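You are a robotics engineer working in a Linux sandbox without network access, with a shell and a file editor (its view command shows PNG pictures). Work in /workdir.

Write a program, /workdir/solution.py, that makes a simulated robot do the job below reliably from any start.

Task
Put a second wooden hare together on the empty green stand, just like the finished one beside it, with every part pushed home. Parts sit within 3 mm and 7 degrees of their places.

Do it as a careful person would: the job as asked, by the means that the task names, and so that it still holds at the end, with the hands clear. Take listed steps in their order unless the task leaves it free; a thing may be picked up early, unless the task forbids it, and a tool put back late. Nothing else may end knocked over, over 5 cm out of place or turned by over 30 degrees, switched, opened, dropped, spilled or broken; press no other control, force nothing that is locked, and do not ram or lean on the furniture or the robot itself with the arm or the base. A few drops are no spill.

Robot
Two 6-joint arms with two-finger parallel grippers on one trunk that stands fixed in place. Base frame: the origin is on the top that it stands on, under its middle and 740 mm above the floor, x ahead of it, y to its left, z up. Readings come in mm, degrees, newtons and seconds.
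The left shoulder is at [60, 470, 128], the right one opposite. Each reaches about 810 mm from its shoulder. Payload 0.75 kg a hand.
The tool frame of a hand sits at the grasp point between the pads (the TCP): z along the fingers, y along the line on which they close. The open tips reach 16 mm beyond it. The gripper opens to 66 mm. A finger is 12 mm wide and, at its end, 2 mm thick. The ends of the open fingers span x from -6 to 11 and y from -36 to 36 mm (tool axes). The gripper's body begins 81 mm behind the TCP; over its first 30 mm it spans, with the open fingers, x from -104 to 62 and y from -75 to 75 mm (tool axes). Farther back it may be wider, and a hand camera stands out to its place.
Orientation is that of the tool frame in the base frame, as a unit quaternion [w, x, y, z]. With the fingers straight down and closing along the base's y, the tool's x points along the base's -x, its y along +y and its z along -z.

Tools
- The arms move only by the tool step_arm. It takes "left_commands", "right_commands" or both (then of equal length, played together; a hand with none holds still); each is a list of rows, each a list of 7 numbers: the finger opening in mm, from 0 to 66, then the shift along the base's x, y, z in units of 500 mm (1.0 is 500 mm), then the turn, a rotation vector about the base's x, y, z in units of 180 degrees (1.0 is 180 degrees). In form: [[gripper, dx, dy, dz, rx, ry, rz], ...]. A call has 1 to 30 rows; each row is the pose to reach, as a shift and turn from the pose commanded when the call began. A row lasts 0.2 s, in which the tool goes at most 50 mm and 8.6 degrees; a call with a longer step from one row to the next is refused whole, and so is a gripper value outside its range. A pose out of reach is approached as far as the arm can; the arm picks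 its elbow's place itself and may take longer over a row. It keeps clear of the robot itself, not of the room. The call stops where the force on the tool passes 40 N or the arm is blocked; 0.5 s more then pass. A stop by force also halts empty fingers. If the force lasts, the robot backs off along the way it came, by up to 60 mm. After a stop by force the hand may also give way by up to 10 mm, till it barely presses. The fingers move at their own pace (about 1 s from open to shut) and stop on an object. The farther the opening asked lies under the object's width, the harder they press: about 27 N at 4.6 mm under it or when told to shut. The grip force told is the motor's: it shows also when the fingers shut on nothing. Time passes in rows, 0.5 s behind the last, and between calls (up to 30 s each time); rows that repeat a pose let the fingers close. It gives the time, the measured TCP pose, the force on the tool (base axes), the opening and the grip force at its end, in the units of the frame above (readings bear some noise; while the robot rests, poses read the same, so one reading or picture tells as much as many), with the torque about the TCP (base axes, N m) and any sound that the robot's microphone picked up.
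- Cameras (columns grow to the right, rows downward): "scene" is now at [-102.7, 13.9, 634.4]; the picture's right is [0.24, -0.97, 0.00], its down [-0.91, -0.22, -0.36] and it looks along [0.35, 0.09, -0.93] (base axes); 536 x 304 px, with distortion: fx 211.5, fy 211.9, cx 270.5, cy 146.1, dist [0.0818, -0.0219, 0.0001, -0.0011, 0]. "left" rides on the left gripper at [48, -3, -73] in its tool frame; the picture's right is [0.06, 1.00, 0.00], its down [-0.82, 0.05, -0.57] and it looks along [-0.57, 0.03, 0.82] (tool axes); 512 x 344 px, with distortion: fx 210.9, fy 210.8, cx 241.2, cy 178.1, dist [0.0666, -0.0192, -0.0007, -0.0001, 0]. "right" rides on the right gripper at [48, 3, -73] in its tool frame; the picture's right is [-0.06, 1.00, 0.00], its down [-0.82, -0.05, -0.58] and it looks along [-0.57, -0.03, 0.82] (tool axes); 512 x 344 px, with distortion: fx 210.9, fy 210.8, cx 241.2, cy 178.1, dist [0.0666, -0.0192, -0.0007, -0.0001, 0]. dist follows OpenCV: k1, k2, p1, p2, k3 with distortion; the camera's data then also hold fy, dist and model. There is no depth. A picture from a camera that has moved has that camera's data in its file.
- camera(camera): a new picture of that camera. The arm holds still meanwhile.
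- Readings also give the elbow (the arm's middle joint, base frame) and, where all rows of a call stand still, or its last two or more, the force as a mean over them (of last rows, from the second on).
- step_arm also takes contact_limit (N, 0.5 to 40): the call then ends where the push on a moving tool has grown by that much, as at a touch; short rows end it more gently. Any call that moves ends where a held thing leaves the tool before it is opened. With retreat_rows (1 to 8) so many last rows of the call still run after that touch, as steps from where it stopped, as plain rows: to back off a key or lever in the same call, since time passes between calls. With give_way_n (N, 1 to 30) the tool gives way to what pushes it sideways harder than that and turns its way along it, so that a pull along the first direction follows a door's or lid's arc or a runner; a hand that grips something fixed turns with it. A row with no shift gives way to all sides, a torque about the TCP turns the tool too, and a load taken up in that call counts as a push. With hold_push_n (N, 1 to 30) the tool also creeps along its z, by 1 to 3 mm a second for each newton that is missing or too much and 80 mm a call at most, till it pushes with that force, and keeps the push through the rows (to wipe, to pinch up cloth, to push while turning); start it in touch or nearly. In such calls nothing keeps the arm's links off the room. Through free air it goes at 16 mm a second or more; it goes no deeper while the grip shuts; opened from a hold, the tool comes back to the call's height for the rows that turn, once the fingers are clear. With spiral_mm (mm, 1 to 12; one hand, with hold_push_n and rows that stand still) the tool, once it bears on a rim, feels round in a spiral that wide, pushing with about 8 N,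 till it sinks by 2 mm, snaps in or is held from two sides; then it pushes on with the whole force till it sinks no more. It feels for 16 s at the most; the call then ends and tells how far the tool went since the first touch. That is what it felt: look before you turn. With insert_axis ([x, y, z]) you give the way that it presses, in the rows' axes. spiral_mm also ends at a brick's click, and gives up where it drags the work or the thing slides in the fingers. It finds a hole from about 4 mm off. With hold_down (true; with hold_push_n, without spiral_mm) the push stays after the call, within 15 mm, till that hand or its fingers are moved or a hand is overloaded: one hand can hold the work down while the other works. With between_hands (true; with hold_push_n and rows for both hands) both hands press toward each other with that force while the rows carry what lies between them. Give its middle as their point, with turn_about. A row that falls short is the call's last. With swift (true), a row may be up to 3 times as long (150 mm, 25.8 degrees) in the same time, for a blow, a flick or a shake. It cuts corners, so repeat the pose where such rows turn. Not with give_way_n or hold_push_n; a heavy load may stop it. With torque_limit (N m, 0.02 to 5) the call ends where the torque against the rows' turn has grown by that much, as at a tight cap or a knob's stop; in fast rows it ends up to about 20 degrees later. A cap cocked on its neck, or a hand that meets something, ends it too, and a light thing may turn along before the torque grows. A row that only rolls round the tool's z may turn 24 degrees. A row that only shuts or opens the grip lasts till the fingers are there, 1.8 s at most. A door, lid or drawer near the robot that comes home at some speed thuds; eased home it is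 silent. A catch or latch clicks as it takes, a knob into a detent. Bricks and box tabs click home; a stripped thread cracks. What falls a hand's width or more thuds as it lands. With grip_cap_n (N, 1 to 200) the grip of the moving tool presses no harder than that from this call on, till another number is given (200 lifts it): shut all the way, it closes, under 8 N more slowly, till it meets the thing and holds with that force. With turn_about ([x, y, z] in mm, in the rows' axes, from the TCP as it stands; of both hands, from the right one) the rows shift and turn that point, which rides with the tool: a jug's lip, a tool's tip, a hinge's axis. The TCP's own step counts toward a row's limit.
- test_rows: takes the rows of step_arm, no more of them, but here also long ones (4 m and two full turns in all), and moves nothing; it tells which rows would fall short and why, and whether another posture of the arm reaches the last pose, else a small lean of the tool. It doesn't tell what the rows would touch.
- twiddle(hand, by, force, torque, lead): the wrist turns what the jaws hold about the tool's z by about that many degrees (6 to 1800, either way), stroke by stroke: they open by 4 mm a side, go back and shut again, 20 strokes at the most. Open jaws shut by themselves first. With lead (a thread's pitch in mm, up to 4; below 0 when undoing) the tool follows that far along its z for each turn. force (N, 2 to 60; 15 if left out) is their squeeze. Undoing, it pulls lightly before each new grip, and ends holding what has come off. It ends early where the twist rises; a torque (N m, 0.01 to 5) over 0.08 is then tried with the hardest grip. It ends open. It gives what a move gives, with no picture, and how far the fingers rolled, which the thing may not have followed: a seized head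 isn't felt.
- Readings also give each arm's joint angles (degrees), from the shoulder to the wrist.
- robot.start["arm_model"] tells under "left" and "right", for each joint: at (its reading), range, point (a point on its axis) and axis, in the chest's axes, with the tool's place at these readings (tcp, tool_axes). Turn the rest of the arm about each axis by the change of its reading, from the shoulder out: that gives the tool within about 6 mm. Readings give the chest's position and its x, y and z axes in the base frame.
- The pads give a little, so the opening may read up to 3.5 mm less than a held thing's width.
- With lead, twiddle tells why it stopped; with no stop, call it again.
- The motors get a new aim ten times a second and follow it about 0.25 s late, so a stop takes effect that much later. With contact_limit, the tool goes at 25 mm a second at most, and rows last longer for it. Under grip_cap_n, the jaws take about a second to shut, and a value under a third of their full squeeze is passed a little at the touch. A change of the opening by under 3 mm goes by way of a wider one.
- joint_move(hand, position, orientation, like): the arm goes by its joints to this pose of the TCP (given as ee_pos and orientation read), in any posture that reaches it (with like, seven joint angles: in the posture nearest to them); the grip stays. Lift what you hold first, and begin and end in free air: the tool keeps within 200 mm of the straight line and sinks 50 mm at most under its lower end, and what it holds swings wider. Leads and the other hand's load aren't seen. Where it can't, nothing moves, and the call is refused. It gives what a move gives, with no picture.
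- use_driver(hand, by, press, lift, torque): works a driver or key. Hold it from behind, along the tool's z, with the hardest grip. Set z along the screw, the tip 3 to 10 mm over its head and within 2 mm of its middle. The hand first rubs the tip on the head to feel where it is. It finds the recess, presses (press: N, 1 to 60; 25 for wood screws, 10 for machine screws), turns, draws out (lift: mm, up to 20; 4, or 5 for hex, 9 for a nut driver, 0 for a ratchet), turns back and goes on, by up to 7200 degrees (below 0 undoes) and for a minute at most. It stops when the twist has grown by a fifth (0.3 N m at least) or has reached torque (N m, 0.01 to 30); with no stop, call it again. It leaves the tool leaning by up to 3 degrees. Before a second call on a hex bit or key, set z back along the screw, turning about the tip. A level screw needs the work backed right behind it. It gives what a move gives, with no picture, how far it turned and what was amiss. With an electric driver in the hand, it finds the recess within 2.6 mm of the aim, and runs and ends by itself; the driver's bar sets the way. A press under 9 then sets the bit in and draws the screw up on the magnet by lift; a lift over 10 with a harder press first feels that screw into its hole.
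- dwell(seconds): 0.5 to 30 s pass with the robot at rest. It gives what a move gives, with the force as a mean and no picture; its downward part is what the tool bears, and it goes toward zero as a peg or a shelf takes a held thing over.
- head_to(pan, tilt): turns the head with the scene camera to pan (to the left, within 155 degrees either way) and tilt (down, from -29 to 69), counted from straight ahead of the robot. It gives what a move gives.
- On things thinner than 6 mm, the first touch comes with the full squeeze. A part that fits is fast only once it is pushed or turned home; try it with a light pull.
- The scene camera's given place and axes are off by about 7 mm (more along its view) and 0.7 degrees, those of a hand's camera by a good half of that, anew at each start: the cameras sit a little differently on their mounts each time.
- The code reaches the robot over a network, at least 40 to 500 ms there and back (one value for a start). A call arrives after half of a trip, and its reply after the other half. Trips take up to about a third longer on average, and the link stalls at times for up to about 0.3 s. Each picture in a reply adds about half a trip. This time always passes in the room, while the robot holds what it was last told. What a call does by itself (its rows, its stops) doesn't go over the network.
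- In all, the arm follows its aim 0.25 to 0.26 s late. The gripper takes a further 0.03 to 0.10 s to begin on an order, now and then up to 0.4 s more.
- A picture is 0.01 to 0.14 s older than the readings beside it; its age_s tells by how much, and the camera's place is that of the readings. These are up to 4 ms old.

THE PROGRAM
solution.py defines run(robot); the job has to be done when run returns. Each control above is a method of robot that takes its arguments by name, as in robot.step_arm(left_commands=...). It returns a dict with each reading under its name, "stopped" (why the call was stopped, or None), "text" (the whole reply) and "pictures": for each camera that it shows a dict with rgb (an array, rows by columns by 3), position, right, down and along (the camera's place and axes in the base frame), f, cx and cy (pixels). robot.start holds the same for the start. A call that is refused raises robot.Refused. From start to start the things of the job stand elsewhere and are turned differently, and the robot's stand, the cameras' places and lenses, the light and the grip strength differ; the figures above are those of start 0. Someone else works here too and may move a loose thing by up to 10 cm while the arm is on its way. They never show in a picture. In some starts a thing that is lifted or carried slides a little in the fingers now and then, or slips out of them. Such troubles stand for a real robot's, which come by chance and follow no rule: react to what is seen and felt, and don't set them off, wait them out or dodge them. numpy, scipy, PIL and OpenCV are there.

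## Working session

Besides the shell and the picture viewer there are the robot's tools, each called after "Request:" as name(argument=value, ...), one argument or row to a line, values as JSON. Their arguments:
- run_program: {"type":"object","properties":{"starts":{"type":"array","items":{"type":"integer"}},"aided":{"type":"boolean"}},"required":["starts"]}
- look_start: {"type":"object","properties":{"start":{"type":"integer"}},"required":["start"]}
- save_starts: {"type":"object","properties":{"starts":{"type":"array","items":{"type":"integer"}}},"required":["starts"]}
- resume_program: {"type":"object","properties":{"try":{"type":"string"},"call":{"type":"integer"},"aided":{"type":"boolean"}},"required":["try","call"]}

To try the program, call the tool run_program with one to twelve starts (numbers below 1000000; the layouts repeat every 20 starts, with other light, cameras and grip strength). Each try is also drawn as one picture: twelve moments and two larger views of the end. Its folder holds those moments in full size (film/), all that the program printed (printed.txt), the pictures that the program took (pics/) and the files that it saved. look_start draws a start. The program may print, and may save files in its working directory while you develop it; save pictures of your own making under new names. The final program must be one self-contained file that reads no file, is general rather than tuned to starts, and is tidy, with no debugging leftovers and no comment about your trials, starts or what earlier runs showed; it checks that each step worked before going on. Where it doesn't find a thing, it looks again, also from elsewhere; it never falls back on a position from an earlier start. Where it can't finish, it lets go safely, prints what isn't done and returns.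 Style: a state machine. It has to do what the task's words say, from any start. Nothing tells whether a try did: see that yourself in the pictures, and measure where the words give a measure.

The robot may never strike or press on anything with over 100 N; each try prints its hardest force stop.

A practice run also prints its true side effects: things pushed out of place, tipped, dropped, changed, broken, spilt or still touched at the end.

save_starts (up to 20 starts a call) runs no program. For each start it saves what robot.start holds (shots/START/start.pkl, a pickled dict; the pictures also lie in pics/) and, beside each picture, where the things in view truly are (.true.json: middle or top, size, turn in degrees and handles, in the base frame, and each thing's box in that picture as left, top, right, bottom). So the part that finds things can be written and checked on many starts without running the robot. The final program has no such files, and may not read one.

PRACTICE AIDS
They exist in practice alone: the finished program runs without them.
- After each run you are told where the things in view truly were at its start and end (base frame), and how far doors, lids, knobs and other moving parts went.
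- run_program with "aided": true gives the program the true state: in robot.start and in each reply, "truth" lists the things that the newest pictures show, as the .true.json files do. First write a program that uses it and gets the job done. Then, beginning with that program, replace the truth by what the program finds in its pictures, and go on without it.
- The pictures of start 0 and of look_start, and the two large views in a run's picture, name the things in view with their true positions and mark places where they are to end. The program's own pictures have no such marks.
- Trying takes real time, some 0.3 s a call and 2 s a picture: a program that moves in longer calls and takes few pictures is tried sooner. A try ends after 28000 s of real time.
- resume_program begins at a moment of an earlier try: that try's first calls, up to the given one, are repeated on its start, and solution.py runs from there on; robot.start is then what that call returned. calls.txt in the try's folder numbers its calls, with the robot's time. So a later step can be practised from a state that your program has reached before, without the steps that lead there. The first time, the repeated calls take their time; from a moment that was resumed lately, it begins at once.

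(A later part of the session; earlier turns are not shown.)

```bash
cd /workdir/src; cat i_job.py
```

```text
# ---------------------------------------------------------------- the job

TRIES = 8
HOME = 1.4
# How to hold a part on each attempt to enter its seat: aside in two directions, and twisted.
PROBES = (0, 0, 0), (0, 0, 0), (1.2, 0, 0), (-1.2, 0, 0), (0, 1.2, 0), (0, -1.2, 0), (0, 0, 4), (0, 0, -4)
EGG_PROBES = (0, 0, 0), (0, 0, 0), (0, 0, 0), (0, 0, 4), (0, 0, -4), (0, 0, 0), (0, 0, 8), (0, 0, -8)


class Job:
    """The state machine. Each state is a method that returns the next state, or None at the end."""

    def __init__(self, robot):
        self.robot, self.room = robot, Room([Arm(robot, "left"), Arm(robot, "right")])
        self.finder = Finder(robot, self.room)
        self.tries, self.setbacks, self.standing_out = Counter(), [], {}
        self.arm = self.watcher = self.part = self.grasp = self.planner = None
        self.origin = self.target = self.seat = self.offset = self.probes = None
        self.calibrated, self.watch_posts = False, []

    def run(self):
        state = self.survey
        while state:
            try:
                state = state()
            except (Blocked, self.robot.Refused) as trouble:
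                print("Setback:", trouble)
                state = self.recover

    def may_try(self, what, limit):
        self.tries[what] += 1
        return self.tries[what] <= limit

    # ---- finding out and choosing

    def survey(self):
        """Finds the stand, calibrates the arms on it and finds the parts."""
        if not self.may_try("survey", 3):
            return self.finish
        if not any(self.finder.find_stands(self.finder.overview(pan)) for pan in (0, 25, -25)):
            return self.survey
        pictures = self.finder.calibrate()
        if pictures is None:
            return self.survey
        self.calibrated = True
        self.finder.search(pictures, 2)
        return self.choose

    def choose(self):
        """Decides which part is next and how to take it up."""
        room, finder = self.room, self.finder
        due = [kind for kind in KINDS if room.free_seats(kind) and self.tries[kind] < TRIES * len(kind.seats)
               and not (kind in NEEDS and room.free_seats(NEEDS[kind]))]
        if not due:
            return self.review
        kind = due[0]
        self.tries[kind] += 1
        overview = finder.take_stock()
        finder.search([overview], 2, finder.clutter)
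        if not any(part.kind is kind for part in room.loose):
            finder.search([finder.overview()] + finder.sweep(), 5)
        parts = [part for part in room.loose if part.kind is kind]
        for part in sorted(parts, key=lambda part: part.pose[2, 2]):
            self.planner = Planner(room, part, finder.free_spots(overview, part), self.setbacks)
            grip = self.planner.first_grip()
            if grip:
                self.part, (self.arm, self.grasp, self.arm.grip) = part, grip
                return self.pick
        self.tries[kind] += 2
        if parts:
            return self.choose
        room.set_fitted(room.fitted + [(kind, room.free_seats(kind)[0])])
        return self.examine

    # ---- handling a part

    def pick(self):
        """Takes the part up, and measures how it sits in the fingers."""
        arm, part, grasp, finder = self.arm, self.part, self.grasp, self.finder
        self.setbacks.append((arm, part.pose @ grasp.hand))
        self.room.travel(arm, part.pose @ grasp.hand @ shift(z=-APPROACH))
        for back in (16, 0):
            if finder.see_loose(arm, part) < FAINT:
                self.room.loose.remove(part)
                self.withdraw(0 if back else APPROACH - 16)
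                return self.choose
            hand = part.pose @ grasp.hand
            if back:
                arm.glide(hand @ shift(z=-back))
        if arm.creep(hand, hand[:3, 2], stride=4, push=4, spread=0.5) > 2.5:
            raise Blocked(f"the fingers did not get round the {part.kind.name}")
        arm.relax()
        opening = arm.opening
        arm.set_grip(0)
        if not max(3, grasp.width - 5) < arm.opening < grasp.width + 4:
            arm.set_grip(opening)
            self.room.loose.remove(part)
            raise Blocked(f"the grip missed the {part.kind.name}")
        in_hand = inverse(arm.hand) @ part.pose
        arm.load, part.width, part.in_hand = part, arm.opening, shift(y=-(in_hand @ grasp.hand)[1, 3]) @ in_hand
        self.origin, self.watch_posts, self.tries["carry"] = part.pose, [], 0
        if part.engaged:
            self.draw_out()
        else:
            arm.glide(shift(z=22) @ arm.hand, 8)
        part.engaged = False
        finder.see_held([arm.look()], part)
        self.setbacks.pop()
        return self.carry

    def draw_out(self):
        """Pulls the held part gently out of a slot or off its seat."""
        arm, kind = self.arm, self.part.kind
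        way = -(arm.hand @ self.part.in_hand)[:3, :3] @ kind.way
        if arm.creep(shift(*(kind.travel + 6) * way) @ arm.hand, way, stride=4, push=9) > 5:
            raise Blocked(f"the {kind.name} did not come free")

    def carry(self):
        """Decides where the held part goes."""
        self.target, self.seat = self.planner.destination(self.arm, self.grasp, self.may_try("carry", 3))
        if self.target:
            return self.approach
        if self.seat is None or self.tries["carry"] > 5:
            self.seat = self.origin
        return self.set_down if self.tries["carry"] < 8 else self.let_go

    def set_down(self):
        """Puts the part on a free spot, to be taken up anew."""
        arm, part = self.arm, self.part
        self.room.travel(arm, shift(z=25) @ self.seat @ inverse(part.in_hand))
        self.finder.see_held([arm.look()], part)
        arm.glide(shift(z=9) @ self.seat @ inverse(part.in_hand))
        arm.creep(shift(z=-12) @ self.seat @ inverse(part.in_hand), -Z, push=2.5, spread=0.8)
        return self.let_go

    def let_go(self):
        """Leaves the part where it is, as a loose one."""
        part = self.part
        self.release()
        part.certainty = stiffness((3, 3, 2, 5, 5, 5))
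        if self.finder.see_loose(self.arm, part) < SEEN:
            self.room.loose.remove(part)
        return self.choose

    def release(self):
        """Opens the fingers as far as there is room, and draws them back."""
        arm, part = self.arm, self.part
        arm.relax()
        part.pose, part.in_hand, arm.load = arm.hand @ part.in_hand, None, None
        things = self.room.things(part)
        openings = [min(arm.opening + spare, MAX_OPENING) for spare in (16, 11, 7)]
        arm.set_grip(next((wide for wide in openings if clearance(hand_shapes(arm.hand, wide), things, 1) >= 1), openings[-1]))
        self.withdraw(APPROACH)

    def withdraw(self, distance):
        """Draws the hand back along its fingers, or as far as the arm can."""
        arm = self.arm
        for back in np.arange(distance, 0, -8):
            if arm.slack(arm.joints_for(arm.hand @ shift(z=-back))) > 0:
                return arm.glide(arm.hand @ shift(z=-back), 12)

    # ---- putting a part in

    def sight(self):
        """Looks at the held part and its seat. Returns how far it is out of the seat, and its offset to the side."""
        kind, (number, spin) = self.part.kind, self.target
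        self.seat = self.finder.see_seat(self.arm, self.watcher, number) @ spin
        miss = carry(inverse(self.seat) @ self.part.pose, kind.joint) - kind.joint
        return -miss @ kind.way, miss - (miss @ kind.way) * kind.way

    def aim(self, out):
        """The pose of the hand that holds the part so far out of its seat."""
        return self.seat @ shift(*-out * self.part.kind.way) @ self.offset @ inverse(self.part.in_hand)

    def advance(self, out, **options):
        kind = self.part.kind
        self.arm.creep(self.aim(out), self.seat[:3, :3] @ kind.way, carry(self.part.in_hand, kind.joint), **options)

    def approach(self):
        """Brings the part before its seat, and the other hand's camera to its side."""
        arm, kind = self.arm, self.part.kind
        self.seat, self.offset = self.planner.seated(*self.target), np.eye(4)
        self.probes = iter(EGG_PROBES if kind is EGG else PROBES)
        self.setbacks.append((arm, self.aim(0)))
        self.room.travel(arm, self.aim(kind.travel + HOVER))
        hands = [self.aim(kind.travel + 5), self.aim(0), self.aim(0) @ shift(z=-APPROACH), arm.hand]
        point = carry(self.seat, kind.joint - (kind.travel + 5) * kind.way)
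        self.watcher = self.finder.post_watcher(arm, point, hands, self.watch_posts)
        if self.watcher:
            self.watch_posts.append(self.watcher.camera_at(self.watcher.joints)[:3, 3])
        self.sight()
        if norm(difference(self.aim(0), arm.hand)[3:]) > 15:
            self.setbacks.pop()
            self.watch_posts = []
            return self.carry
        return self.line_up

    def line_up(self):
        """Holds the part just short of its seat, squarely before it."""
        arm, kind, probe = self.arm, self.part.kind, next(self.probes, None)
        if probe is None:
            raise Blocked(f"the {kind.name} would not enter its seat")
        self.offset = shift(*np.dot(probe[:2], [X, np.cross(kind.way, X)])) @ turn(kind.way, probe[2])
        for _ in range(3):
            arm.glide(self.aim(kind.travel + 8), 8)
            self.sight()
            miss = difference(self.aim(kind.travel + 8), arm.hand, carry(self.part.in_hand, kind.joint))
            if norm(miss[:3]) < 5 and norm(miss[3:]) < 5:
                return self.enter
        raise Blocked(f"the {kind.name} could not be lined up")

    def enter(self):
        """Centres the part on its seat, and feels it in by a few millimetres."""
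        arm, kind = self.arm, self.part.kind
        way, joint = self.seat[:3, :3] @ kind.way, carry(self.part.in_hand, kind.joint)
        self.advance(kind.travel + 3)
        for step in range(8):
            if step % 3 == 0:
                self.sight()
            miss = difference(self.aim(0), arm.hand, joint)
            if norm(np.cross(miss[:3], way)) < 0.45 and norm(miss[3:]) < 1.5:
                break
            arm.correct(self.aim(kind.travel + 2), joint, np.r_[0.25 + np.abs(way), 0.7, 0.7, 0.7])
        for _ in range(2):
            self.advance(kind.travel - 4, push=3)
            out, self.offset[:3, 3] = self.sight()
            if out < kind.travel - 2.5 and norm(self.offset[:3, 3]) < 3:
                return self.push_home
            if out > kind.travel - 1.2:
                break
        arm.relax()
        arm.glide(shift(*-14 * way) @ arm.hand, 8)
        return self.line_up

    def push_home(self):
        """Slides the part to the end of its seat and lets go of it."""
        for _ in range(3):
            self.advance(-2 if self.part.kind.way[2] else -1, stride=3, push=3, spread=0.7)
            out, self.offset[:3, 3] = self.sight()
            if out < 1.6:
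                break
        self.release()
        self.setbacks.pop()
        self.room.loose.remove(self.part)
        self.room.set_fitted(self.room.fitted + [(self.part.kind, self.target[0])])
        return self.check

    # ---- checking

    def check(self):
        """Looks at the part that was last put in, from where the hands are."""
        kind, number = self.room.fitted[-1]
        found, out = self.finder.judge(self.finder.watch(self.arm, self.watcher), kind, number)
        home = found.score > 0.3 and found.count > 30 and out < (3.5 if kind is ARM else HOME)
        return self.choose if home else self.examine

    def examine(self):
        """Looks at the part that was last put in, from two new sides."""
        room, (kind, number) = self.room, self.room.fitted[-1]
        point = carry(room.stand @ kind.seats[number], kind.shape.middle)
        self.assess(self.finder.view_hare(point, 2, 170, (kind, number)), kind, number)
        return self.press

    def assess(self, pictures, kind, number):
        """Notes what is to be done about a part of the hare: nothing, pressing it in, or putting it in anew."""
        room = self.room
        if not pictures:
            return
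        found, out = self.finder.judge(pictures, kind, number)
        self.standing_out.pop((kind, number), None)
        if found.count < 25 or found.score > SEEN and out < HOME:
            return
        if found.score > SEEN and kind is ARM:
            self.standing_out[kind, number] = out
        elif kind not in [NEEDS.get(other) for other, _ in room.fitted]:
            room.set_fitted([entry for entry in room.fitted if entry != (kind, number)])
            if found.score > SEEN:
                room.loose.append(Part(kind, found.pose, stiffness((2, 2, 2, 2, 2, 2)), engaged=True))

    def press(self):
        """Pushes an arm of the hare that stands out home with the shut fingertips."""
        room = self.room
        entry = next((entry for entry in self.standing_out if self.may_try(entry, 5)), None)
        if entry is None:
            return self.choose
        kind, number = entry
        planner, seat = Planner(room, Part(kind, None, None), [], self.setbacks), room.stand @ kind.seats[number]
        choice = cheapest(product(room.arms, pokes()), lambda arm, poke: planner.awkwardness(arm, seat @ poke.hand),
                          lambda arm, poke: planner.fitting(arm, poke, seat))[1]
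        if choice is None:
            return self.press
        arm, poke = self.arm, _ = choice

        def aim(out):
            return room.stand @ kind.seats[number] @ shift(*-out * kind.way) @ poke.hand

        self.setbacks.append((arm, aim(0)))
        arm.set_grip(30)
        room.travel(arm, aim(kind.travel + HOVER))
        self.finder.agree([arm.look()])
        arm.set_grip(0)
        arm.glide(aim(self.standing_out[entry] + 6), 8)
        arm.creep(aim(-0.7 - 0.7 * self.tries[entry]), seat[:3, :3] @ kind.way, spread=0.8)
        arm.relax()
        arm.glide(aim(kind.travel + HOVER))
        self.setbacks.pop()
        del self.standing_out[entry]
        return self.press

    def review(self):
        """Looks at the whole hare from all round."""
        room = self.room
        if not self.may_try("review", 7):
            return self.finish
        pictures = self.finder.view_hare(carry(room.stand, [-10, 0, 85]), 4, 220)
        before = len(room.fitted)
        for kind, number in room.fitted[::-1]:
            self.assess(pictures, kind, number)
        to_press = any(self.tries[entry] < 5 for entry in self.standing_out)
        return self.press if to_press or len(room.fitted) < before else self.finish

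    # ---- trouble and the end

    def recover(self):
        """Gets clear after a move that failed."""
        room, arm = self.room, self.arm
        if not self.may_try("recover", 30):
            return self.finish
        if not self.calibrated:
            return self.survey
        if arm is None:
            return self.choose
        arm.relax()
        if arm.load and arm.opening < 0.6 * arm.load.width:
            room.loose.remove(arm.load)
            arm.load = None
        if arm.load is None:
            self.withdraw(APPROACH if arm.hand[2, 3] < 200 else 0)
            return self.choose
        if self.may_try(("back off", self.part.kind, self.tries[self.part.kind], self.tries["carry"]), 2):
            if self.part.engaged or clearance(arm.shapes()[4:], [(room.hare, room.stand)]) < 5:
                self.draw_out()
            elif arm.hand[2, 3] < 60:
                arm.glide(shift(z=25) @ arm.hand, 8)
        return self.carry

    def finish(self):
        """Takes the hands away and tells what is not done."""
        room = self.room
        for arm in room.arms:
            try:
                if arm.load:
                    self.release()
                room.park(arm)
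            except Blocked as trouble:
                print(f"The {arm.side} arm could not park:", trouble)
        undone = [f"{kind.name} not fitted" for kind in KINDS for _ in room.free_seats(kind)]
        undone += [f"{kind.name} stands {out:.1f} mm out" for (kind, _), out in self.standing_out.items()]
        print("Not done: " + ", ".join(undone) if undone else "The hare is complete.")


def run(robot):
    Job(robot).run()
```

```bash
cd /workdir/dev; cat hooks.py x3.py x5.py rs.py; head -c 1200 state.py | cut -c1-200; cat ed.py lg.sh show.sh sm.py
```

```text
# ================= dev hooks
import pickle, time, traceback
np.set_printoptions(suppress=True,linewidth=220,precision=2)
LOG=open('log.txt','w'); SAVED=[]; NCALL=[0]; FITS=[]; EXTRA={}; T0=time.process_time()
def log(*a): print(f'[{NCALL[0]}]',*a,file=LOG,flush=True)
def pstr(T): return f'{np.round(T[:3,3],1)} h{heading(T):.1f} t{angle_between(T[:3,2],Z):.1f}'
class Spy:
    def __init__(s,robot): s._r=robot; s.start=robot.start; s.Refused=robot.Refused; s.truth=None; s.camera_name='start'; s.time=0
    def __getattr__(s,name):
        def f(**k):
            if NCALL[0]>CAP[0]: raise SystemError('call cap')
            r=getattr(s._r,name)(**k); NCALL[0]+=1
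            if name=='step_arm': MOVES.append((NCALL[0],k,{a:b for a,b in r.items() if a not in('text','pictures','truth')}))
            s.time=r.get('time',s.time)
            if r.get('stopped'): log('   STOPPED',r['stopped'])
            if any(w in r.get('text','') for w in ('sound','click','thud','heard')): log('   SOUND',r['text'][-120:].replace('\n','|'))
            if name=='camera': s.truth=r.get('truth'); s.camera_name=k['camera']
            return r
        return f
_init=Picture.__init__
def init(self,data,*a,**k):
    _init(self,data,*a,**k); self.index=len(SAVED); self.side=SPY[0].camera_name
    SAVED.append(dict(rgb=cv2.imencode('.png',data['rgb'])[1],focus=self.focus,centre=self.centre,lens=self.lens,joints=None,opening=None,side=self.side,call=NCALL[0],pose=self.pose,truth=SPY[0].truth,hand=None))
Picture.__init__=init
_place=Arm.place
def place(self,p):
    _place(self,p); SAVED[p.index].update(joints=p.joints,opening=p.opening,pose=p.pose,hand=p.pose@self.camera_to_hand); return p
Arm.place=place
SPY=[]; MOVES=[]; CAP=[1050]
NAMES={'hare feet':FEET,'hare body':BODY,'hare arm':ARM,'bow collar':COLLAR,'hare head':HEAD,'hare ear':EAR,'peg egg':EGG}
def dump(room):
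    pickle.dump(dict(pics=SAVED,moves=MOVES,start={a:b for a,b in SPY[0].start.items() if a!='pictures'},fits=FITS,cal={a.side:(a.offsets,a.mount,a.camera_to_hand) for a in room.arms},board=room.board,stand=room.stand,model=room.model,**EXTRA),open('dump.pkl','wb'))
    import resource; log('cpu',time.process_time()-T0,'rss',resource.getrusage(0).ru_maxrss//1024)
_overview=Finder.overview
def overview(self,*a,**k):
    p=_overview(self,*a,**k); SAVED[p.index].update(pose=p.pose); return p
Finder.overview=overview
def note(tag,name,pose,pics,score=0,count=0):
    FITS.append(dict(tag=tag,name=name,pose=pose,score=score,count=count,pics=[p.index for p in pics],call=NCALL[0]))
def shape_name(shape):
    for k in KINDS:
        if shape is k.shape: return k.name
    if shape is STAND: return 'stand'
    if shape is BOARD: return 'board'
    if shape is FINISHED_HARE: return 'model'
    return getattr(shape,'label',None)
_assembly=assembly
def assembly(fitted):
    s=_assembly(fitted); s.label=tuple((k.name,n) for k,n in fitted); return s
LAST={}; Idx=namedtuple('Idx','index')
_fit_together=fit_together
def fit_together(pictures,guesses,*a,**k):
    R=_fit_together(pictures,guesses,*a,**k)
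    for r,g in zip(R,guesses): LAST[id(r.pose)]=(r,g[0],[Idx(p.index) for p in pictures])
    while len(LAST)>200: LAST.pop(next(iter(LAST)))
    return R
def wrap(cls,name,after=None,before=None):
    f=getattr(cls,name)
    def g(self,*a,**k):
        b=before(self,*a,**k) if before else None
        t=time.process_time(); r=f(self,*a,**k)
        if after: after(self,r,b,time.process_time()-t,*a,**k)
        return r
    g.__name__=name; setattr(cls,name,g)
def scored(tag,pose):
    e=LAST.get(id(pose))
    if not e: return '-'
    r,shape,pics=e; note(tag,shape_name(shape),r.pose,pics,r.score,r.count); return f'{r.score:.2f}/{r.count} pic{[p.index for p in pics]}'
_best_fit=best_fit; BEST=[]
def best_fit(*a,**k):
    r=_best_fit(*a,**k); BEST.append(r); del BEST[:-3]; return r
def state_log(name):
    def before(job,*a,**k):
        log(f'== {name} t={job.room.arms[0].robot.time:.0f} cpu={time.process_time()-T0:.0f}',job.part.kind.name if job.part and name not in('choose','review','finish') else '')
    def after(job,r,b,dt,*a,**k):
        if name=='survey' and job.room.stand is not None: log('  stand',pstr(job.room.stand),'board',pstr(job.room.board),'model',pstr(job.room.model),[a.offsets for a in job.room.arms],'loose',[a.looseness[1:3] for a in job.room.arms])
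        if name=='choose' and r==job.pick: log('  ->',job.part.kind.name,pstr(job.part.pose),job.arm.side,'w',job.grasp.width,'open',job.arm.grip,'cost',round(job.grasp.cost,1),round(job.planner.taking(job.arm,job.grasp)[0],1),'z',(job.part.pose@job.grasp.hand)[:3,2])
        if name=='carry': log('  ->',job.target and (job.target[0],round(heading(job.target[1]))),job.seat is not None and pstr(job.seat))
    wrap(Job,name,after,before)
for n in 'survey choose pick carry set_down let_go approach line_up enter push_home check examine press review recover finish'.split(): state_log(n)
wrap(Finder,'identify',lambda s,r,b,dt,pics,kind,pt: log('   identify',kind.name,'at',np.round(pt),pstr(r.pose),scored('id',r.pose),f'{dt:.1f}s'))
wrap(Finder,'identify_propped',lambda s,r,b,dt,pics,kind,pt: log('   identify propped',kind.name,pstr(r.pose),scored('idp',r.pose),r.score>0,f'{dt:.1f}s'))
wrap(Finder,'inspect',lambda s,r,b,dt,pt,kinds: log('  inspect',r))
wrap(Finder,'take_stock',lambda s,r,b,dt: log('  stock pic',r.index,'lost',[(p.kind.name,np.round(p.middle)) for p in b if p not in s.room.loose],'missing',[k.name for k in s.room.missing()]),lambda s:list(s.room.loose))
wrap(Finder,'see_loose',lambda s,r,b,dt,arm,part: log(f'   loose {r>FAINT}',difference(part.pose,b,part.kind.shape.middle),scored('loose',BEST[-1].pose)),lambda s,arm,part:part.pose)
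def held_after(s,r,b,dt,pics,part):
    note('held',part.kind.name,part.pose,pics)
    fs=[e[0] for e in list(LAST.values())[-40:] if e[1] is part.kind.shape and [p.index for p in e[2]]==[p.index for p in pics]]
    log('   held',difference(part.in_hand,b,part.kind.shape.middle),' '.join(f'{f.score:.2f}/{f.count}' for f in fs),f'pic{[p.index for p in pics]} w{pics[-1].opening:.1f} {dt:.1f}s')
wrap(Finder,'see_held',held_after,lambda s,pics,part:part.in_hand)
wrap(Finder,'see_peg',lambda s,r,b,dt,pics,egg,o: log(f'   peg {heading(inverse(b)@egg.pose):.1f} {BEST[-1].score:.2f}/{BEST[-1].count} now {(heading(egg.pose)+45)%90-45:.1f} true',[(t['yaw']+45)%90-45 for t in SPY[0].truth or [] if t['name']=='peg egg']),lambda s,pics,egg,o:egg.pose)
wrap(Finder,'find_hare',lambda s,r,b,dt,pic,o: log('   hare',*((difference(r,b),scored('hare',r)) if r is not None else (False,pic.index)),f'{dt:.1f}s'),lambda s,pic,o:s.room.stand)
def agree_after(s,r,b,dt,pics,others=()):
    for p in r:
        d=SAVED[p.index]; d.update(pose=p.pose,hand=p.pose@p.arm.camera_to_hand)
        if p.bystanders: d['holder']=(p.bystanders[0][1],s.room.other(p.arm).opening)
        for f in FITS[-8:]:
            if f['tag']=='hare' and f['pics']==[p.index]: f['pose']=s.room.stand
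wrap(Finder,'agree',agree_after)
def seat_after(s,r,b,dt,arm,w,n):
    (base,bs,pics),(held,hs,_)=list(LAST.values())[-2:]
    note('base',shape_name(bs),base.pose,pics,base.score,base.count); note('held',shape_name(hs),held.pose,pics,held.score,held.count)
    log(f'   joint base {base.score:.2f}/{base.count}',difference(r,s.room.stand@arm.load.kind.seats[n]),f'held {held.score:.2f}/{held.count} {dt:.1f}s')
wrap(Finder,'see_seat',seat_after)
wrap(Finder,'post_watcher',lambda s,r,b,dt,arm,pt,*a: log('   watcher',r and (np.round(r.camera_at(r.joints)[:3,3]-pt),'own',np.round(arm.camera_at(arm.joints)[:3,3]-pt)),f'{dt:.1f}s'))
wrap(Finder,'judge',lambda s,r,b,dt,pics,kind,n: log('   judge',kind.name,n,f'out {r[1]:.2f}',scored('judge',r[0].pose),f'{dt:.1f}s'))
wrap(Job,'sight',lambda j,r,b,dt: log(f'  sight out {r[0]:.2f} aside {r[1]} turn {rotation_vector(inverse(j.seat)@j.part.pose)}'))
wrap(Arm,'creep',lambda a,r,b,dt,*x,**k: log(f'   creep left {r:.1f} strain {a.strain} calls {NCALL[0]-b} F {a.force}'),lambda a,*x,**k:NCALL[0])
wrap(Arm,'set_grip',lambda a,r,b,dt,o: log(f'   grip {o:.1f} -> {a.opening:.1f}'))
wrap(Room,'go',lambda s,r,b,dt,arm,goal,*m: EXTRA.setdefault('go',[]).append(difference(arm.hand,arm.hand_at(goal))))
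_print=print
def print(*a,**k):
    if k.get('file') is None: log('PRINT',*a)
    _print(*[str(x)[:150] for x in a] if k.get('file') is None else a,**k)
def run(robot):
    spy=Spy(robot); SPY.append(spy); job=Job(spy)
    try: job.run()
    except Exception: log(traceback.format_exc()); print('EXC',traceback.format_exc()[-300:])
    finally:
        for d in SAVED: d['tint']=job.finder.head_tint if d['side']=='scene' else job.room.arms[d['side']=='right'].tint
        dump(job.room)
def brief(job,tag):
    out,aside=job.sight(); kind=job.part.kind
    st=[t for t in SPY[0].truth or [] if t['name']=='hare stand']
    print(f'{tag} out {out:.1f} aside {aside[:2]} turn {rotation_vector(inverse(job.seat)@job.part.pose).round(1)} F {job.arm.force} st {job.room.stand[:2,3].round(1)} {heading(job.room.stand):.1f}')
    return out,aside
def run(robot):
    job=restore(robot); arm,kind=job.arm,job.part.kind
    try:
        brief(job,'start')
        for trial,(dx,dy) in enumerate([(1.6,0),(1.6,0),(0,-1.8),(0,-1.8),(-1.3,1.3),(-1.3,1.3),(1.5,1.5),(1.5,1.5)]):
            job.offset=shift(dx,dy); way,joint=job.seat[:3,:3]@kind.way,carry(job.part.in_hand,kind.joint)
            arm.glide(job.aim(kind.travel+7),8); job.sight(); job.advance(kind.travel+3)
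            for k in range(3):
                if norm(np.cross(difference(job.aim(0),arm.hand,joint)[:3],way))<.5: break
                arm.correct(job.aim(kind.travel+2),joint,np.r_[.25+np.abs(way),1.5-.8*np.abs(way)])
            job.advance(kind.travel-4,push=3); out,aside=brief(job,f'T{trial} landed'); job.offset=np.eye(4)
            if out>kind.travel-2.5:
                if trial%2==0:
                    t0=SPY[0].time; h0=arm.hand; r=arm.call([np.zeros(6)]*3,hold_push_n=8,spiral_mm=3,insert_axis=[float(v) for v in way]); arm.strain=np.zeros(3); arm.lag=np.zeros(6)
                    print('  spiral',round(r['time']-t0,1),r['stopped']); log(r['text']); print('  ',[l for l in r['text'].split('\n') if 'touch' in l or 'spiral' in l or 'sank' in l][:1])
                else:
                    h0=arm.hand; line=''
                    for k in range(8):
                        miss=difference(job.aim(0),arm.hand,joint); side=miss[:3]-(miss[:3]@way)*way
                        arm.correct(nudge(arm.hand,np.r_[side*1.2+way*(arm.force@way>-3),miss[3:]*np.abs(way)],joint),joint,np.r_[.25+.5*np.abs(way),3-2.3*np.abs(way)])
                        d=difference(arm.hand,job.aim(0),joint); line+=f' ({d[0]:.1f},{d[1]:.1f},{d[2]:.1f},F{arm.force[2]:.0f})'
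                        if -d[:3]@way<kind.travel-2: break
                    print('  servo',line[:140]); log(line)
                    job.advance(kind.travel-4,push=2)
                brief(job,'   after')
            arm.relax(); out,_=job.sight()
            arm.creep(shift(*-(kind.travel+7-out)*way)@arm.hand,-way,stride=4,push=9); arm.strain=np.zeros(3); job.sight()
    except Exception: log(traceback.format_exc()); print('EXC',traceback.format_exc()[-300:])
    finally:
        for d in SAVED: d['tint']=job.room.arms[d['side']=='right'].tint
        dump(job.room)
"""python rs.py RUN:CALL ... -> state.py (to be built in before the experiment)"""
from ov import *
import re,base64,zlib
S={}
for arg in sys.argv[1:]:
    run,call=arg.split(':'); call=int(call); D=load(run); log=open(f'/workdir/runs/{run}/log.txt').read()
    start=dict(D['start']); start.pop('truth',None)
    r=[x for x in D['moves'] if x[0]<=call][-1][2]
    loose=[[float(v) for v in m.split(',')] for m in re.findall(r'array\(\[(.*?)\]\)',re.search(r' loose (\[array.*)',log)[1])]
    F=[f for f in D['fits'] if f['call']<=call and f['pose'] is not None]
    hare=[f for f in F if f['tag']=='hare'][-1]; held=[f for f in F if f['tag']=='held'][-1]; pic=D['pics'][held['pics'][-1]]
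    nominal={s:D['pics'][i]['pose'] for i,s in enumerate(('left','right'))}
    S[round(r['time'])]=dict(start=start,reply=r,cal=D['cal'],loose=loose,tint={s:[d for d in D['pics'][5:] if d['side']==s][0]['tint'] for s in ('left','right')},nominal=nominal,
        stand=hare['pose'],fitted=hare['name'] if isinstance(hare['name'],tuple) else (),board=D['board'],model=D['model'],kind=held['name'],in_hand=inverse(pic['hand'])@held['pose'],side=pic['side'],width=pic['opening'])
    print(arg,r['time'],hare['name'],held['name'],pic['side'])
open('state.py','w').write('import base64,zlib\nSTATES=pickle.loads(zlib.decompress(base64.b64decode('+repr(base64.b64encode(zlib.compress(pickle.dumps(S))))+')))\n'+'''
def restore(robot):
    t=robot.start.get('time') or robot.dwell(seconds=.5)['time']; S=STATES[min(STATES,key=lambda k:abs(k-t))]; spy=Spy(robot); SPY.append(spy)
    spy.start=dict(S['start']); spy.start['pictures']={s:dict(rgb=np.zeros((8,8,3),np.uint8),f=1,cx=1,cy=1,right=T[:3,0],down=T[:3,1],along=T[:3,2],position=T[:3,3]) for s,T in S['nominal'].items()}
    job=Job(spy); room=job.room; K={k.name:k for k in KINDS}
    for a,l in zip(room.arms,S['loose']):
        a.offsets,a.mount,a.camera_to_hand=S['cal'][a.side]; a.tint=S['tint'][a.side]; a.looseness[1:3]=l; a.read(S['reply'])
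    room.stand,room.board,room.model=S['stand'],S['board'],S['model']; room.set_fitted([(K[k],n) for k,n in S['fitted']])
    arm=job.arm=room.arms[S['side']=='right']; job.watcher=room.other(arm); arm.grip=0
    part=job.part=arm.load=Part(K[S['kind']],arm.hand@S['in_hand'],np.eye(6),False,S['in_hand'],S['width']); room.loose.append(part)
    job.target=min(((n,s) for n in room.free_seats(part.kind) for s in spins(part.kind.turns)),key=lambda t:norm(difference(room.stand@part.kind.seats[t[0]]@t[1],part.pose)))
    job.offset=np.eye(4); job.calibrated=True
    return job
''')
import base64,zlib
STATES=pickle.loads(zlib.decompress(base64.b64decode(b'eJztWnlYU8faBwTrgraKS+ujNi5FVIwJISwqzLGoR0AQRBBZhACBEEMCIRFQtCgqLqkVTa1Lv7qgVoQqdUFrrROt660L1VrLFRXirUKqgApqXcp3ljlJIAvYz/s8/eM7f8Aw7zsz7zrzzvzIs
def edit(p,*pairs):
    p='/workdir/src/'+p; s=open(p).read()
    for a,b in zip(pairs[::2],pairs[1::2]):
        assert s.count(a)==1,(p,a,s.count(a)); s=s.replace(a,b)
    open(p,'w').write(s)
#!/bin/bash
# condensed log
grep -E "==|->|PRINT|STOPPED|SOUND|identify|judge|stock|False|Trace|Error|sight out|grip" /workdir/runs/$1/log.txt | awk '/sight out/{s=s" "$4; next} {if(s!=""){print "      outs:" s; s=""} print}' | cut -c1-${2:-150}
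show () 
{ 
    awk -v a=$2 -v b=$3 '{match($0,/^\[[0-9]+\]/); n=substr($0,2,RLENGTH-2)+0; if(n>=a&&n<=b) print}' ../runs/$1/log.txt | sed 's/  */ /g' | cut -c1-${4:-135}
}
"""python sm.py RUN... : one line per insertion"""
import sys,re,glob
for run in sys.argv[1:]:
  for f in sorted(glob.glob(f'/workdir/runs/{run}*/log.txt')):
    print('---',f.split('/')[-2]); line=''; state=''; last=None
    for l in open(f):
        m=re.match(r'\[(\d+)\] == (\w+) t=\S+ cpu=\S+ ?(\w*)',l)
        if m:
            if state=='enter' and last: line+=f' {last[0]:.1f}({last[1]:.1f})'+('' if m[2]=='push_home' else 'x')
            state=m[2]
            if state=='pick': print(line) if line else 0; line=f' [{m[1]}] {m[3]}'
            elif state in('set_down','let_go','examine','review','recover'): line+=' '+state
            elif state=='approach': line+=' A'
            continue
        m=re.search(r'sight out (\S+) aside \[(.*?)\]',l)
        if m: last=float(m[1]),sum(float(x)**2 for x in m[2].split())**.5
        m=re.search(r'judge \w+ \d out (\S+) (\S+)/',l)
        if m and state in('check','examine'): line+=f' J{m[1]}/{m[2]}'
        if 'PRINT' in l: line+=' !'+l.split('PRINT')[1].strip().replace('Setback: ','')[:34]
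        if 'loose False' in l: line+=' gone'
        m=re.search(r' hare \[(.*?)\]',l)
        if m and state not in('examine','review','press'):
            v=[float(x) for x in m[1].split()]
            if (v[0]**2+v[1]**2)**.5>5 or abs(v[5])>3: line+=f' <{state[:4]} {v[0]:.0f},{v[1]:.0f},{v[5]:.0f}>'
    print(line[:600])
```

```bash
cd /workdir/dev; python sm.py 020; for s in 23 32 25 26 28; do echo "--- $s"; grep -nE "identify|inspect|stock|PRINT" ../runs/020_start$s/log.txt | cut -c1-150 | tail -14; done
```

```text
--- 020_start20
 !Not done: feet not fitted, egg not
--- 020_start21
 [105] feet A 20.4(0.1) J0.24/0.70
 [169] egg A 6.6(1.0) <push 4,-1,5> <chec 0,2,5> J-0.22/0.48
 [229] body set_down let_go
 [259] body A 10.2(0.7) J0.42/0.54
 [310] arm set_down let_go
 [342] arm A 7.9(0.6) J0.40/0.73
 [385] arm set_down let_go
 [412] arm A 7.3(0.5) J0.22/0.55
 [471] collar gone
 [481] collar A 20.4(1.1)x 20.5(1.1)x 15.8(0.8) J-0.32/0.61
 [585] head A 12.5(1.2)x 6.3(1.1) J0.34/0.73
 [663] ear A 5.0(0.6) J0.15/0.78
 [724] ear A 5.0(0.2) J0.10/0.75 review review !The hare is complete.
--- 020_start23
 [99] feet A 21.6(0.5) J-0.15/0.51
 [151] egg A 9.5(0.6)x 10.2(0.9)x 10.5(1.4)x 10.0(0.7)x 9.8(0.7)x 10.1(0.1)x 10.1(1.0)x 11.2(2.8)x !the egg would not enter its seat recover A 10.8(1.6)x 10.4(2.3)x 11.1(5.0)x 10.8(2.6)x 10.8(3.0)x 10.8(2.8)x 10.8(1.2)x 10.7(1.9)x !the egg would not enter its seat recover set_down let_go
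 [617] egg A 4.6(0.7) J-0.36/0.41 review !Not done: body not fitted, arm not
--- 020_start25
 [108] feet A 19.6(0.3) J0.36/0.58
 [160] egg A 5.6(0.7) J-0.29/0.48
 [220] body A 11.1(0.6) J-0.15/0.39
 [282] arm A 11.6(1.3)x 7.8(0.5) J0.39/0.70
 [369] collar A 16.1(0.6) J0.14/0.59
 [431] head A 8.8(0.5) J0.31/0.63
 [489] ear A 5.1(0.5) J-0.11/0.69
 [538] ear A 6.0(0.1) J-0.12/0.76 review !Not done: arm not fitted
--- 020_start26
 [102] feet A 20.7(0.3) J0.61/0.60
 [163] egg A 5.9(0.8) J-0.15/0.43
 [225] body A 11.9(0.3) J0.17/0.46
 [280] arm A 7.8(0.2) J0.09/0.59
 [334] collar A 13.3(0.2) J0.17/0.56
 [386] head A 7.1(0.4) J0.11/0.62
 [433] ear A 6.2(0.1) J-0.18/0.72
 [483] ear A 7.9(0.7) J0.05/0.69 review !Not done: arm not fitted
--- 020_start28
 [118] feet A 23.9(1.0)x 23.8(0.4)x 19.1(0.6) J0.38/0.33
 [227] egg A 10.8(1.9)x !the egg could not be lined up recover set_down let_go
 [317] egg A A !the egg could not be lined up recover A 5.7(0.4) J-0.16/0.46
 [408] body A 9.9(0.4) J0.26/0.39
 [466] arm A 8.1(0.8) J0.35/0.38
 [558] collar !stopped in row 1 (right hand): the recover
 [579] collar A 19.1(0.5)x 14.9(0.6) J-0.09/0.46
 [654] head A 7.5(0.7) J0.21/0.37
 [712] ear A 5.3(0.6) J-0.25/0.54
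 [765] ear A 7.0(0.8) J-0.21/0.74 review review !Not done: arm not fitted
--- 020_start30
 [107] feet A 21.3(0.2) J0.58/0.61
 [160] egg A 10.9(1.0)x 10.8(1.4)x 9.4(0.6)x 9.7(0.6)x 9.6(0.8)x 5.5(0.7) J-0.22/0.47
 [356] body set_down let_go
 [387] body A 11.6(1.1) J0.40/0.48
 [442] arm A 11.7(1.9)x 8.9(0.9) J0.73/0.69
 [524] arm set_down let_go
 [553] arm A 8.7(0.9) J0.59/0.59
 [602] collar A 20.2(1.2)x 15.9(0.7) J-0.17/0.53
 [671] head A 8.4(0.5) J0.06/0.59
 [717] ear A 10.4(1.8)x 6.9(0.6) J0.09/0.77
 [796] ear A 7.4(0.8) J-0.28/0.60 review review !The hare is complete.
--- 020_start32
 [109] feet A 26.0(2.4)x 20.0(0.1) J0.46/0.59
 [198] egg A 9.8(1.1)x 10.2(1.6)x 5.5(0.5) <push -1,5,-5> <push -4,4,-10> <chec -6,5,-11> J0.02/0.48 review !Not done: body not fitted, arm not
--- 020_start36
 [102] feet A 20.9(0.3) J0.34/0.66
 [156] egg A 5.9(0.7) <push 1,1,5> !lost sight of the egg or its seat recover A A <appr -0,-1,4> !lost sight of the egg or its seat recover set_down let_go
 [242] egg A <appr 7,-4,1> <appr 1,-0,7> <line 2,-1,5> <line -0,2,10> <line 0,2,10> 10.2(0.8)x 10.8(2.0)x 10.1(0.6)x 10.7(1.7)x 10.1(0.4)x 10.0(0.7)x 10.1(0.7)x 10.9(2.7)x !the egg would not enter its seat recover A 2.8(0.5) J-0.06/0.52
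 [497] body set_down let_go
 [526] body A 13.4(0.7) J0.16/0.49
 [588] arm set_down let_go
 [618] arm A 8.3(0.2) J0.30/0.70
 [674] arm A 9.4(0.5) J0.38/0.52
 [719] collar A 15.7(0.5) J0.10/0.59
 [781] head A 9.1(0.3) J0.21/0.70
 [842] ear A 5.2(0.5) J0.20/0.71
 [904] ear A 6.5(0.3) J-0.04/0.74 review !The hare is complete.
--- 020_start38
 [99] feet A 19.5(0.4) J0.61/0.69
 [164] egg A set_down let_go
 [206] egg A 3.0(0.3) J-0.06/0.46
 [255] body A 12.0(0.3) J0.44/0.49
 [309] arm set_down let_go
 [339] arm A 7.6(0.3) J0.28/0.54
 [387] arm A 8.1(0.6) J0.07/0.62
 [444] collar A 19.7(1.6)x 19.4(0.6)x 20.4(3.8)x 19.5(1.7)x 20.3(2.7)x 19.7(3.8)x 20.4(3.2)x 21.6(2.3)x !the collar would not enter its sea recover A 19.3(1.1)x 20.1(3.7)x 20.1(2.4)x 20.1(2.9)x 20.0(1.5)x 20.3(4.8)x 20.3(1.5)x 20.0(1.4)x !the collar would not enter its sea recover A 19.7(2.0)x 19.7(3.0)x 19.2(3.9)x 19.8(2.2)x 20.9(1.5)x 19.6(3.3)x !EXC re(self.robot.camera(camera=se
--- 23
20:[85]   inspect True
21:[89]    identify body at [   4. -208.   12.] [  41.3 -177.2   28.9] h-36.3 t96.0 0.44/396 pic[34, 35] 2.5s
22:[89]   inspect True
23:[96]    identify feet at [292.  60.  12.] [285.8  90.6   6.4] h-60.1 t10.1 0.50/283 pic[36, 37] 1.2s
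24:[96]   inspect True
27:[99]   stock pic 38 lost [] missing []
76:[151]   stock pic 54 lost [] missing []
350:[376] PRINT Setback: the egg would not enter its seat
623:[597] PRINT Setback: the egg would not enter its seat
635:[617]   stock pic 214 lost [] missing []
708:[680]   stock pic 236 lost [] missing []
710:[682]   stock pic 237 lost [] missing []
712:[684]   stock pic 238 lost [] missing []
722:[698] PRINT Not done: body not fitted, arm not fitted, arm not fitted, collar not fitted, head not fitted, ear not fitted, ear not fitted
--- 32
17:[91]    identify feet at [40. 20. 12.] [ 24.5 -27.3  -0.2] h81.1 t3.2 0.10/235 pic[32, 33] 0.9s
18:[91]   inspect False
19:[96]    identify arm at [268. 148.  18.] [270.4 152.2  36.6] h140.0 t0.5 0.60/138 pic[34, 35] 1.3s
20:[96]   inspect True
21:[101]    identify collar at [ 264. -152.   18.] [ 260.1 -155.7   10.4] h136.9 t0.7 0.64/167 pic[36, 37] 1.1s
22:[101]   inspect True
23:[106]    identify feet at [332. -80.  12.] [343.4 -88.7  -0. ] h67.9 t0.3 0.48/268 pic[38, 39] 1.1s
24:[106]   inspect True
27:[109]   stock pic 40 lost [] missing []
105:[198]   stock pic 66 lost [] missing []
228:[295]   stock pic 102 lost [] missing []
230:[297]   stock pic 103 lost [] missing []
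232:[299]   stock pic 104 lost [] missing []
242:[310] PRINT Not done: body not fitted, arm not fitted, arm not fitted, collar not fitted, head not fitted, ear not fitted, ear not fitted
--- 25
26:[108]   stock pic 38 lost [] missing []
75:[160]   stock pic 54 lost [] missing []
142:[220]   stock pic 74 lost [] missing []
201:[282]   stock pic 94 lost [] missing []
290:[359]   stock pic 124 lost [] missing []
292:[361]   stock pic 125 lost [] missing []
294:[363]   stock pic 126 lost [] missing []
296:[365]   stock pic 127 lost [] missing []
298:[367]   stock pic 128 lost [] missing []
300:[369]   stock pic 129 lost [] missing []
359:[431]   stock pic 149 lost [] missing []
418:[489]   stock pic 169 lost [] missing []
468:[538]   stock pic 185 lost [] missing []
532:[601] PRINT Not done: arm not fitted
--- 26
26:[102]   stock pic 38 lost [] missing []
85:[163]   stock pic 58 lost [] missing []
159:[225]   stock pic 80 lost [] missing []
213:[280]   stock pic 98 lost [] missing []
268:[324]   stock pic 116 lost [] missing []
270:[326]   stock pic 117 lost [] missing []
272:[328]   stock pic 118 lost [] missing []
274:[330]   stock pic 119 lost [] missing []
276:[332]   stock pic 120 lost [] missing []
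278:[334]   stock pic 121 lost [] missing []
333:[386]   stock pic 139 lost [] missing []
382:[433]   stock pic 155 lost [] missing []
432:[483]   stock pic 171 lost [] missing []
496:[541] PRINT Not done: arm not fitted
--- 28
507:[579]   inspect True
580:[649]   stock pic 229 lost [('arm', array([ 59., -18.,   9.]))] missing ['arm']
581:[654]    identify arm at [72. -8. 12.] [ 47.9 -18.9   8.9] h53.0 t88.4 0.30/142 pic[230, 231] 1.0s
582:[654]    identify propped arm [ 47.9 -18.9   9. ] h54.6 t88.4 0.30/142 pic[230, 231] True 3.0s
583:[654]   inspect True
637:[707]   stock pic 249 lost [('arm', array([ 59., -19.,   9.]))] missing ['arm']
638:[712]    identify arm at [72. -8. 12.] [ 47.8 -18.6   8.9] h79.0 t89.2 0.33/139 pic[250, 251] 1.5s
639:[712]    identify propped arm [ 47.6 -18.4   8.6] h115.4 t90.9 0.33/138 pic[250, 251] True 4.2s
640:[712]   inspect True
690:[760]   stock pic 267 lost [('arm', array([ 59., -18.,   9.]))] missing ['arm']
691:[765]    identify arm at [72. -8. 12.] [ 48.  -19.1   8.9] h58.3 t88.7 0.29/144 pic[268, 269] 1.7s
692:[765]    identify propped arm [ 48.  -19.1   8.9] h58.6 t88.6 0.29/144 pic[268, 269] True 4.9s
693:[765]   inspect True
777:[852] PRINT Not done: arm not fitted
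```

```bash
cd /workdir/dev; cat ov.py | head -60; cat pl1.py; cat sim.py | head -60; cat build.py
```

```text
from lib import *
import pickle,sys,glob
np.set_printoptions(suppress=True,linewidth=200,precision=2)
BYNAME={k.name:k for k in KINDS}
def load(run):
    D=pickle.load(open(glob.glob(f'/workdir/runs/{run}/dump.pkl')[0],'rb'))
    if 'tint' not in D['pics'][-1]:
      for side in ('left','right','scene'):
        mine=[d for d in D['pics'][2:22] if d['side']==side]
        t=board_tint([picture(d) for d in mine[-5:]],D['board']) if mine else BOARD_TINT
        for d in D['pics']:
            if d['side']==side: d['tint']=t
    return D
def picture(d):
    T=d['pose']
    p=Picture(dict(rgb=d['rgb'] if d['rgb'].ndim==3 else cv2.imdecode(d['rgb'],1),f=d['focus'][0],fy=d['focus'][1],cx=d['centre'][0],cy=d['centre'][1],dist=d['lens'],right=T[:3,0],down=T[:3,1],along=T[:3,2],position=T[:3,3]),d.get('tint',BOARD_TINT))
    if d.get('hand') is not None: p.riders=hand_shapes(inverse(T)@d['hand'],d['opening'])[:2]
    if d.get('holder') is not None: p.bystanders=hand_shapes(*d['holder'])
    p.joints,p.opening,p.side=d['joints'],d['opening'],d['side']
    p.arm=sys.intern(d['side']) if d['joints'] is not None else None
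    return p
def shape_of(name):
    if name in BYNAME: return BYNAME[name].shape
    if name=='stand': return STAND
    if name=='board': return BOARD
    if name=='model': return FINISHED_HARE
    if isinstance(name,tuple): return assembly([(BYNAME[k],n) for k,n in name])
    order=[(k,s) for k in KINDS for s in k.seats]
    return joined([(STAND,np.eye(4))]+[(k.shape,s) for k,s in order[:int(name)]])
def draw(p,items,size=380,text='',box=None,gain=1.,lines=True):
    O=[outline(p,s,T,items,1.5) for s,T in items]
    if box is None:
        k=min(items,key=lambda i:i[0].radius); uv=p.pixels(carry(k[1],k[0].points)); c=(uv.min(0)+uv.max(0))/2; h=min((uv.max(0)-uv.min(0)).max()/2+25,170); box=(c[0]-h,c[1]-h,c[0]+h,c[1]+h)
    sc=size/(box[2]-box[0]); A=np.array([[-sc,0,box[2]*sc],[0,-sc,box[3]*sc]])
    im=cv2.warpAffine(np.clip(p.image[:,:,::-1]*gain,0,255).astype(np.uint8),A,(size,int(round(sc*(box[3]-box[1])))),flags=cv2.INTER_CUBIC)
    if lines:
      for o,col in zip(O,[(255,255,0)]+[(0,255,255)]*30):
        for u in o.pixels@A[:,:2].T+A[:,2]: cv2.circle(im,(int(u[0]*8),int(u[1]*8)),5,col,-1,cv2.LINE_AA,3)
    cv2.putText(im,text,(3,14),0,.45,(0,255,0),1); return im
def sheet(ims,cols,name='/workdir/v/a.png'):
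    H=max(i.shape[0] for i in ims); W=max(i.shape[1] for i in ims)
    ims=[cv2.copyMakeBorder(i,0,H-i.shape[0],0,W-i.shape[1],0) for i in ims]
    while len(ims)%cols: ims.append(ims[0]*0)
    cv2.imwrite(name,np.vstack([np.hstack(ims[i:i+cols]) for i in range(0,len(ims),cols)]))
if __name__=='__main__':
    ims=[]; full=False
    for a in sys.argv[2:]:
        if '_' in a: D=load(a); continue
        full=a.endswith('f'); bare=a.endswith('b'); i=int(a.rstrip('fb')); p=picture(D['pics'][i])
        F={}
        for f in D['fits']:
            if f['pics'] and i in f['pics'] and f['pose'] is not None: F[f['tag']+str(f['name'])]=f
        F=list(F.values())[::-1]
        items=[(shape_of(f['name']),f['pose']) for f in F]
        ims.append(draw(p,items,512 if full or not F else 380,f'{i} '+' '.join(f"{f['tag']} {f['score']:.2f}" for f in F),(0,0,512,344) if full or not F else None,lines=not bare))
    sheet(ims,int(sys.argv[1]))
from sim import *
import sys
def spots_of(room,part):
    spots=[]; things=room.things(part)+room.fixtures(); holders=carry(room.board,[p.middle for p in BOARD.pieces[1:]])
    for x,y in product((-135,-45,45,135),range(-220,221,40)):
        spot=carry(room.board,[x,y,0]); gap=min(clearance([(UNKNOWN_PART,shift(*spot))],things,60),norm(holders-spot).min()-50)
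        if spot[0]<360 and gap>10: spots.append((abs(spot[1])/4-gap,spot))
    return [s for _,s in sorted(spots,key=itemgetter(0))[:6]]
def desc(arm,hand):
    return f"{arm.side[0]} z{np.round(hand[:3,2],2)} y{np.round(hand[:3,1],2)}"
for n in map(int,sys.argv[1:]):
    room=make_room(n); print('== layout',n,room.stand[:2,3])
    for p in room.loose: p.pose=p.pose if p.kind is EAR else room.laid(p.kind.shape,p.pose)
    for kind in KINDS:
      for _ in kind.seats:
        part=sorted((p for p in room.loose if p.kind is kind),key=lambda p:p.pose[2,2])[0]
        line=f'{kind.name:6s} {np.round(part.middle)} t{angle_between(part.pose[:3,2],Z):.0f}'
        for rep in range(4):
            t=time.time(); pl=Planner(room,part,spots_of(room,part),[]); g=pl.first_grip()
            if not g: line+=' NO GRIP'; break
            arm,grasp,opening=g; part.in_hand=inverse(grasp.hand); part.width=grasp.width
            target,pose=pl.destination(arm,grasp,True); part.in_hand=None
            line+=f' | {arm.side[0]} w{grasp.width:.0f} g{grasp.cost:.1f} take{pl.taking(arm,grasp)[0]:.1f} '
            if target: line+=f'seat{pl.seating(arm,grasp)[0]:.1f} {time.time()-t:.0f}s'; break
            if pose is None: line+='NO DEST'; break
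            part.pose=pose; line+=f'-> {np.round(part.middle)} t{angle_between(pose[:3,2],Z):.0f} {time.time()-t:.0f}s'
        print(line,flush=True)
        room.loose.remove(part); room.set_fitted(room.fitted+[(kind,target[0] if target else room.free_seats(kind)[0])])
from lib import *
import pickle,json,time
np.set_printoptions(suppress=True,linewidth=200,precision=2)
class FakeRobot:
    def __init__(s,n): s.start=pickle.load(open(f'/workdir/shots/{n}/start.pkl','rb'))
def truth(n):
    T={}
    for c in ('scene','left','right'):
        for t in json.load(open(f'/workdir/shots/{n}/pics/000_{c}.true.json'))['things']: T[(t['name'],tuple(t['centre']))]=t
    return list(T.values())
NAMES={'hare feet':FEET,'hare body':BODY,'hare arm':ARM,'bow collar':COLLAR,'hare head':HEAD,'hare ear':EAR,'peg egg':EGG}
def truth_pose(t):
    k=NAMES[t['name']]
    return shift(*t['centre'])@turn(Z,t['yaw']-90)@turn(Y,t['tilt'])@shift(*-k.shape.middle)
def make_room(n):
    r=FakeRobot(n); arms=[Arm(r,'left'),Arm(r,'right')]; room=Room(arms); T=truth(n)
    for t in T:
        if t['name']=='hare stand': room.stand=shift(*t['centre'][:2])
        if t['name'] in NAMES: room.loose.append(Part(NAMES[t["name"]],truth_pose(t),np.eye(6)))
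    room.board=shift(5)@room.stand; room.model=shift(0,262)@room.stand
    for a in arms: a.joints=a.joints_for(shift(330,-a.sign*400,260)@DOWN)
    return room
import glob,sys
src=''.join(open(f).read().rstrip()+'\n\n\n' for f in sorted(glob.glob('/workdir/src/[a-z]_*.py')))
open('/workdir/dev/lib.py','w').write(src.rstrip()+'\n')
if len(sys.argv)>1:
    extra=''.join(open('/workdir/dev/'+f).read()+'\n\n' for f in sys.argv[1:] if f!='final')
    open('/workdir/solution.py','w').write((src+extra).rstrip()+'\n')
```

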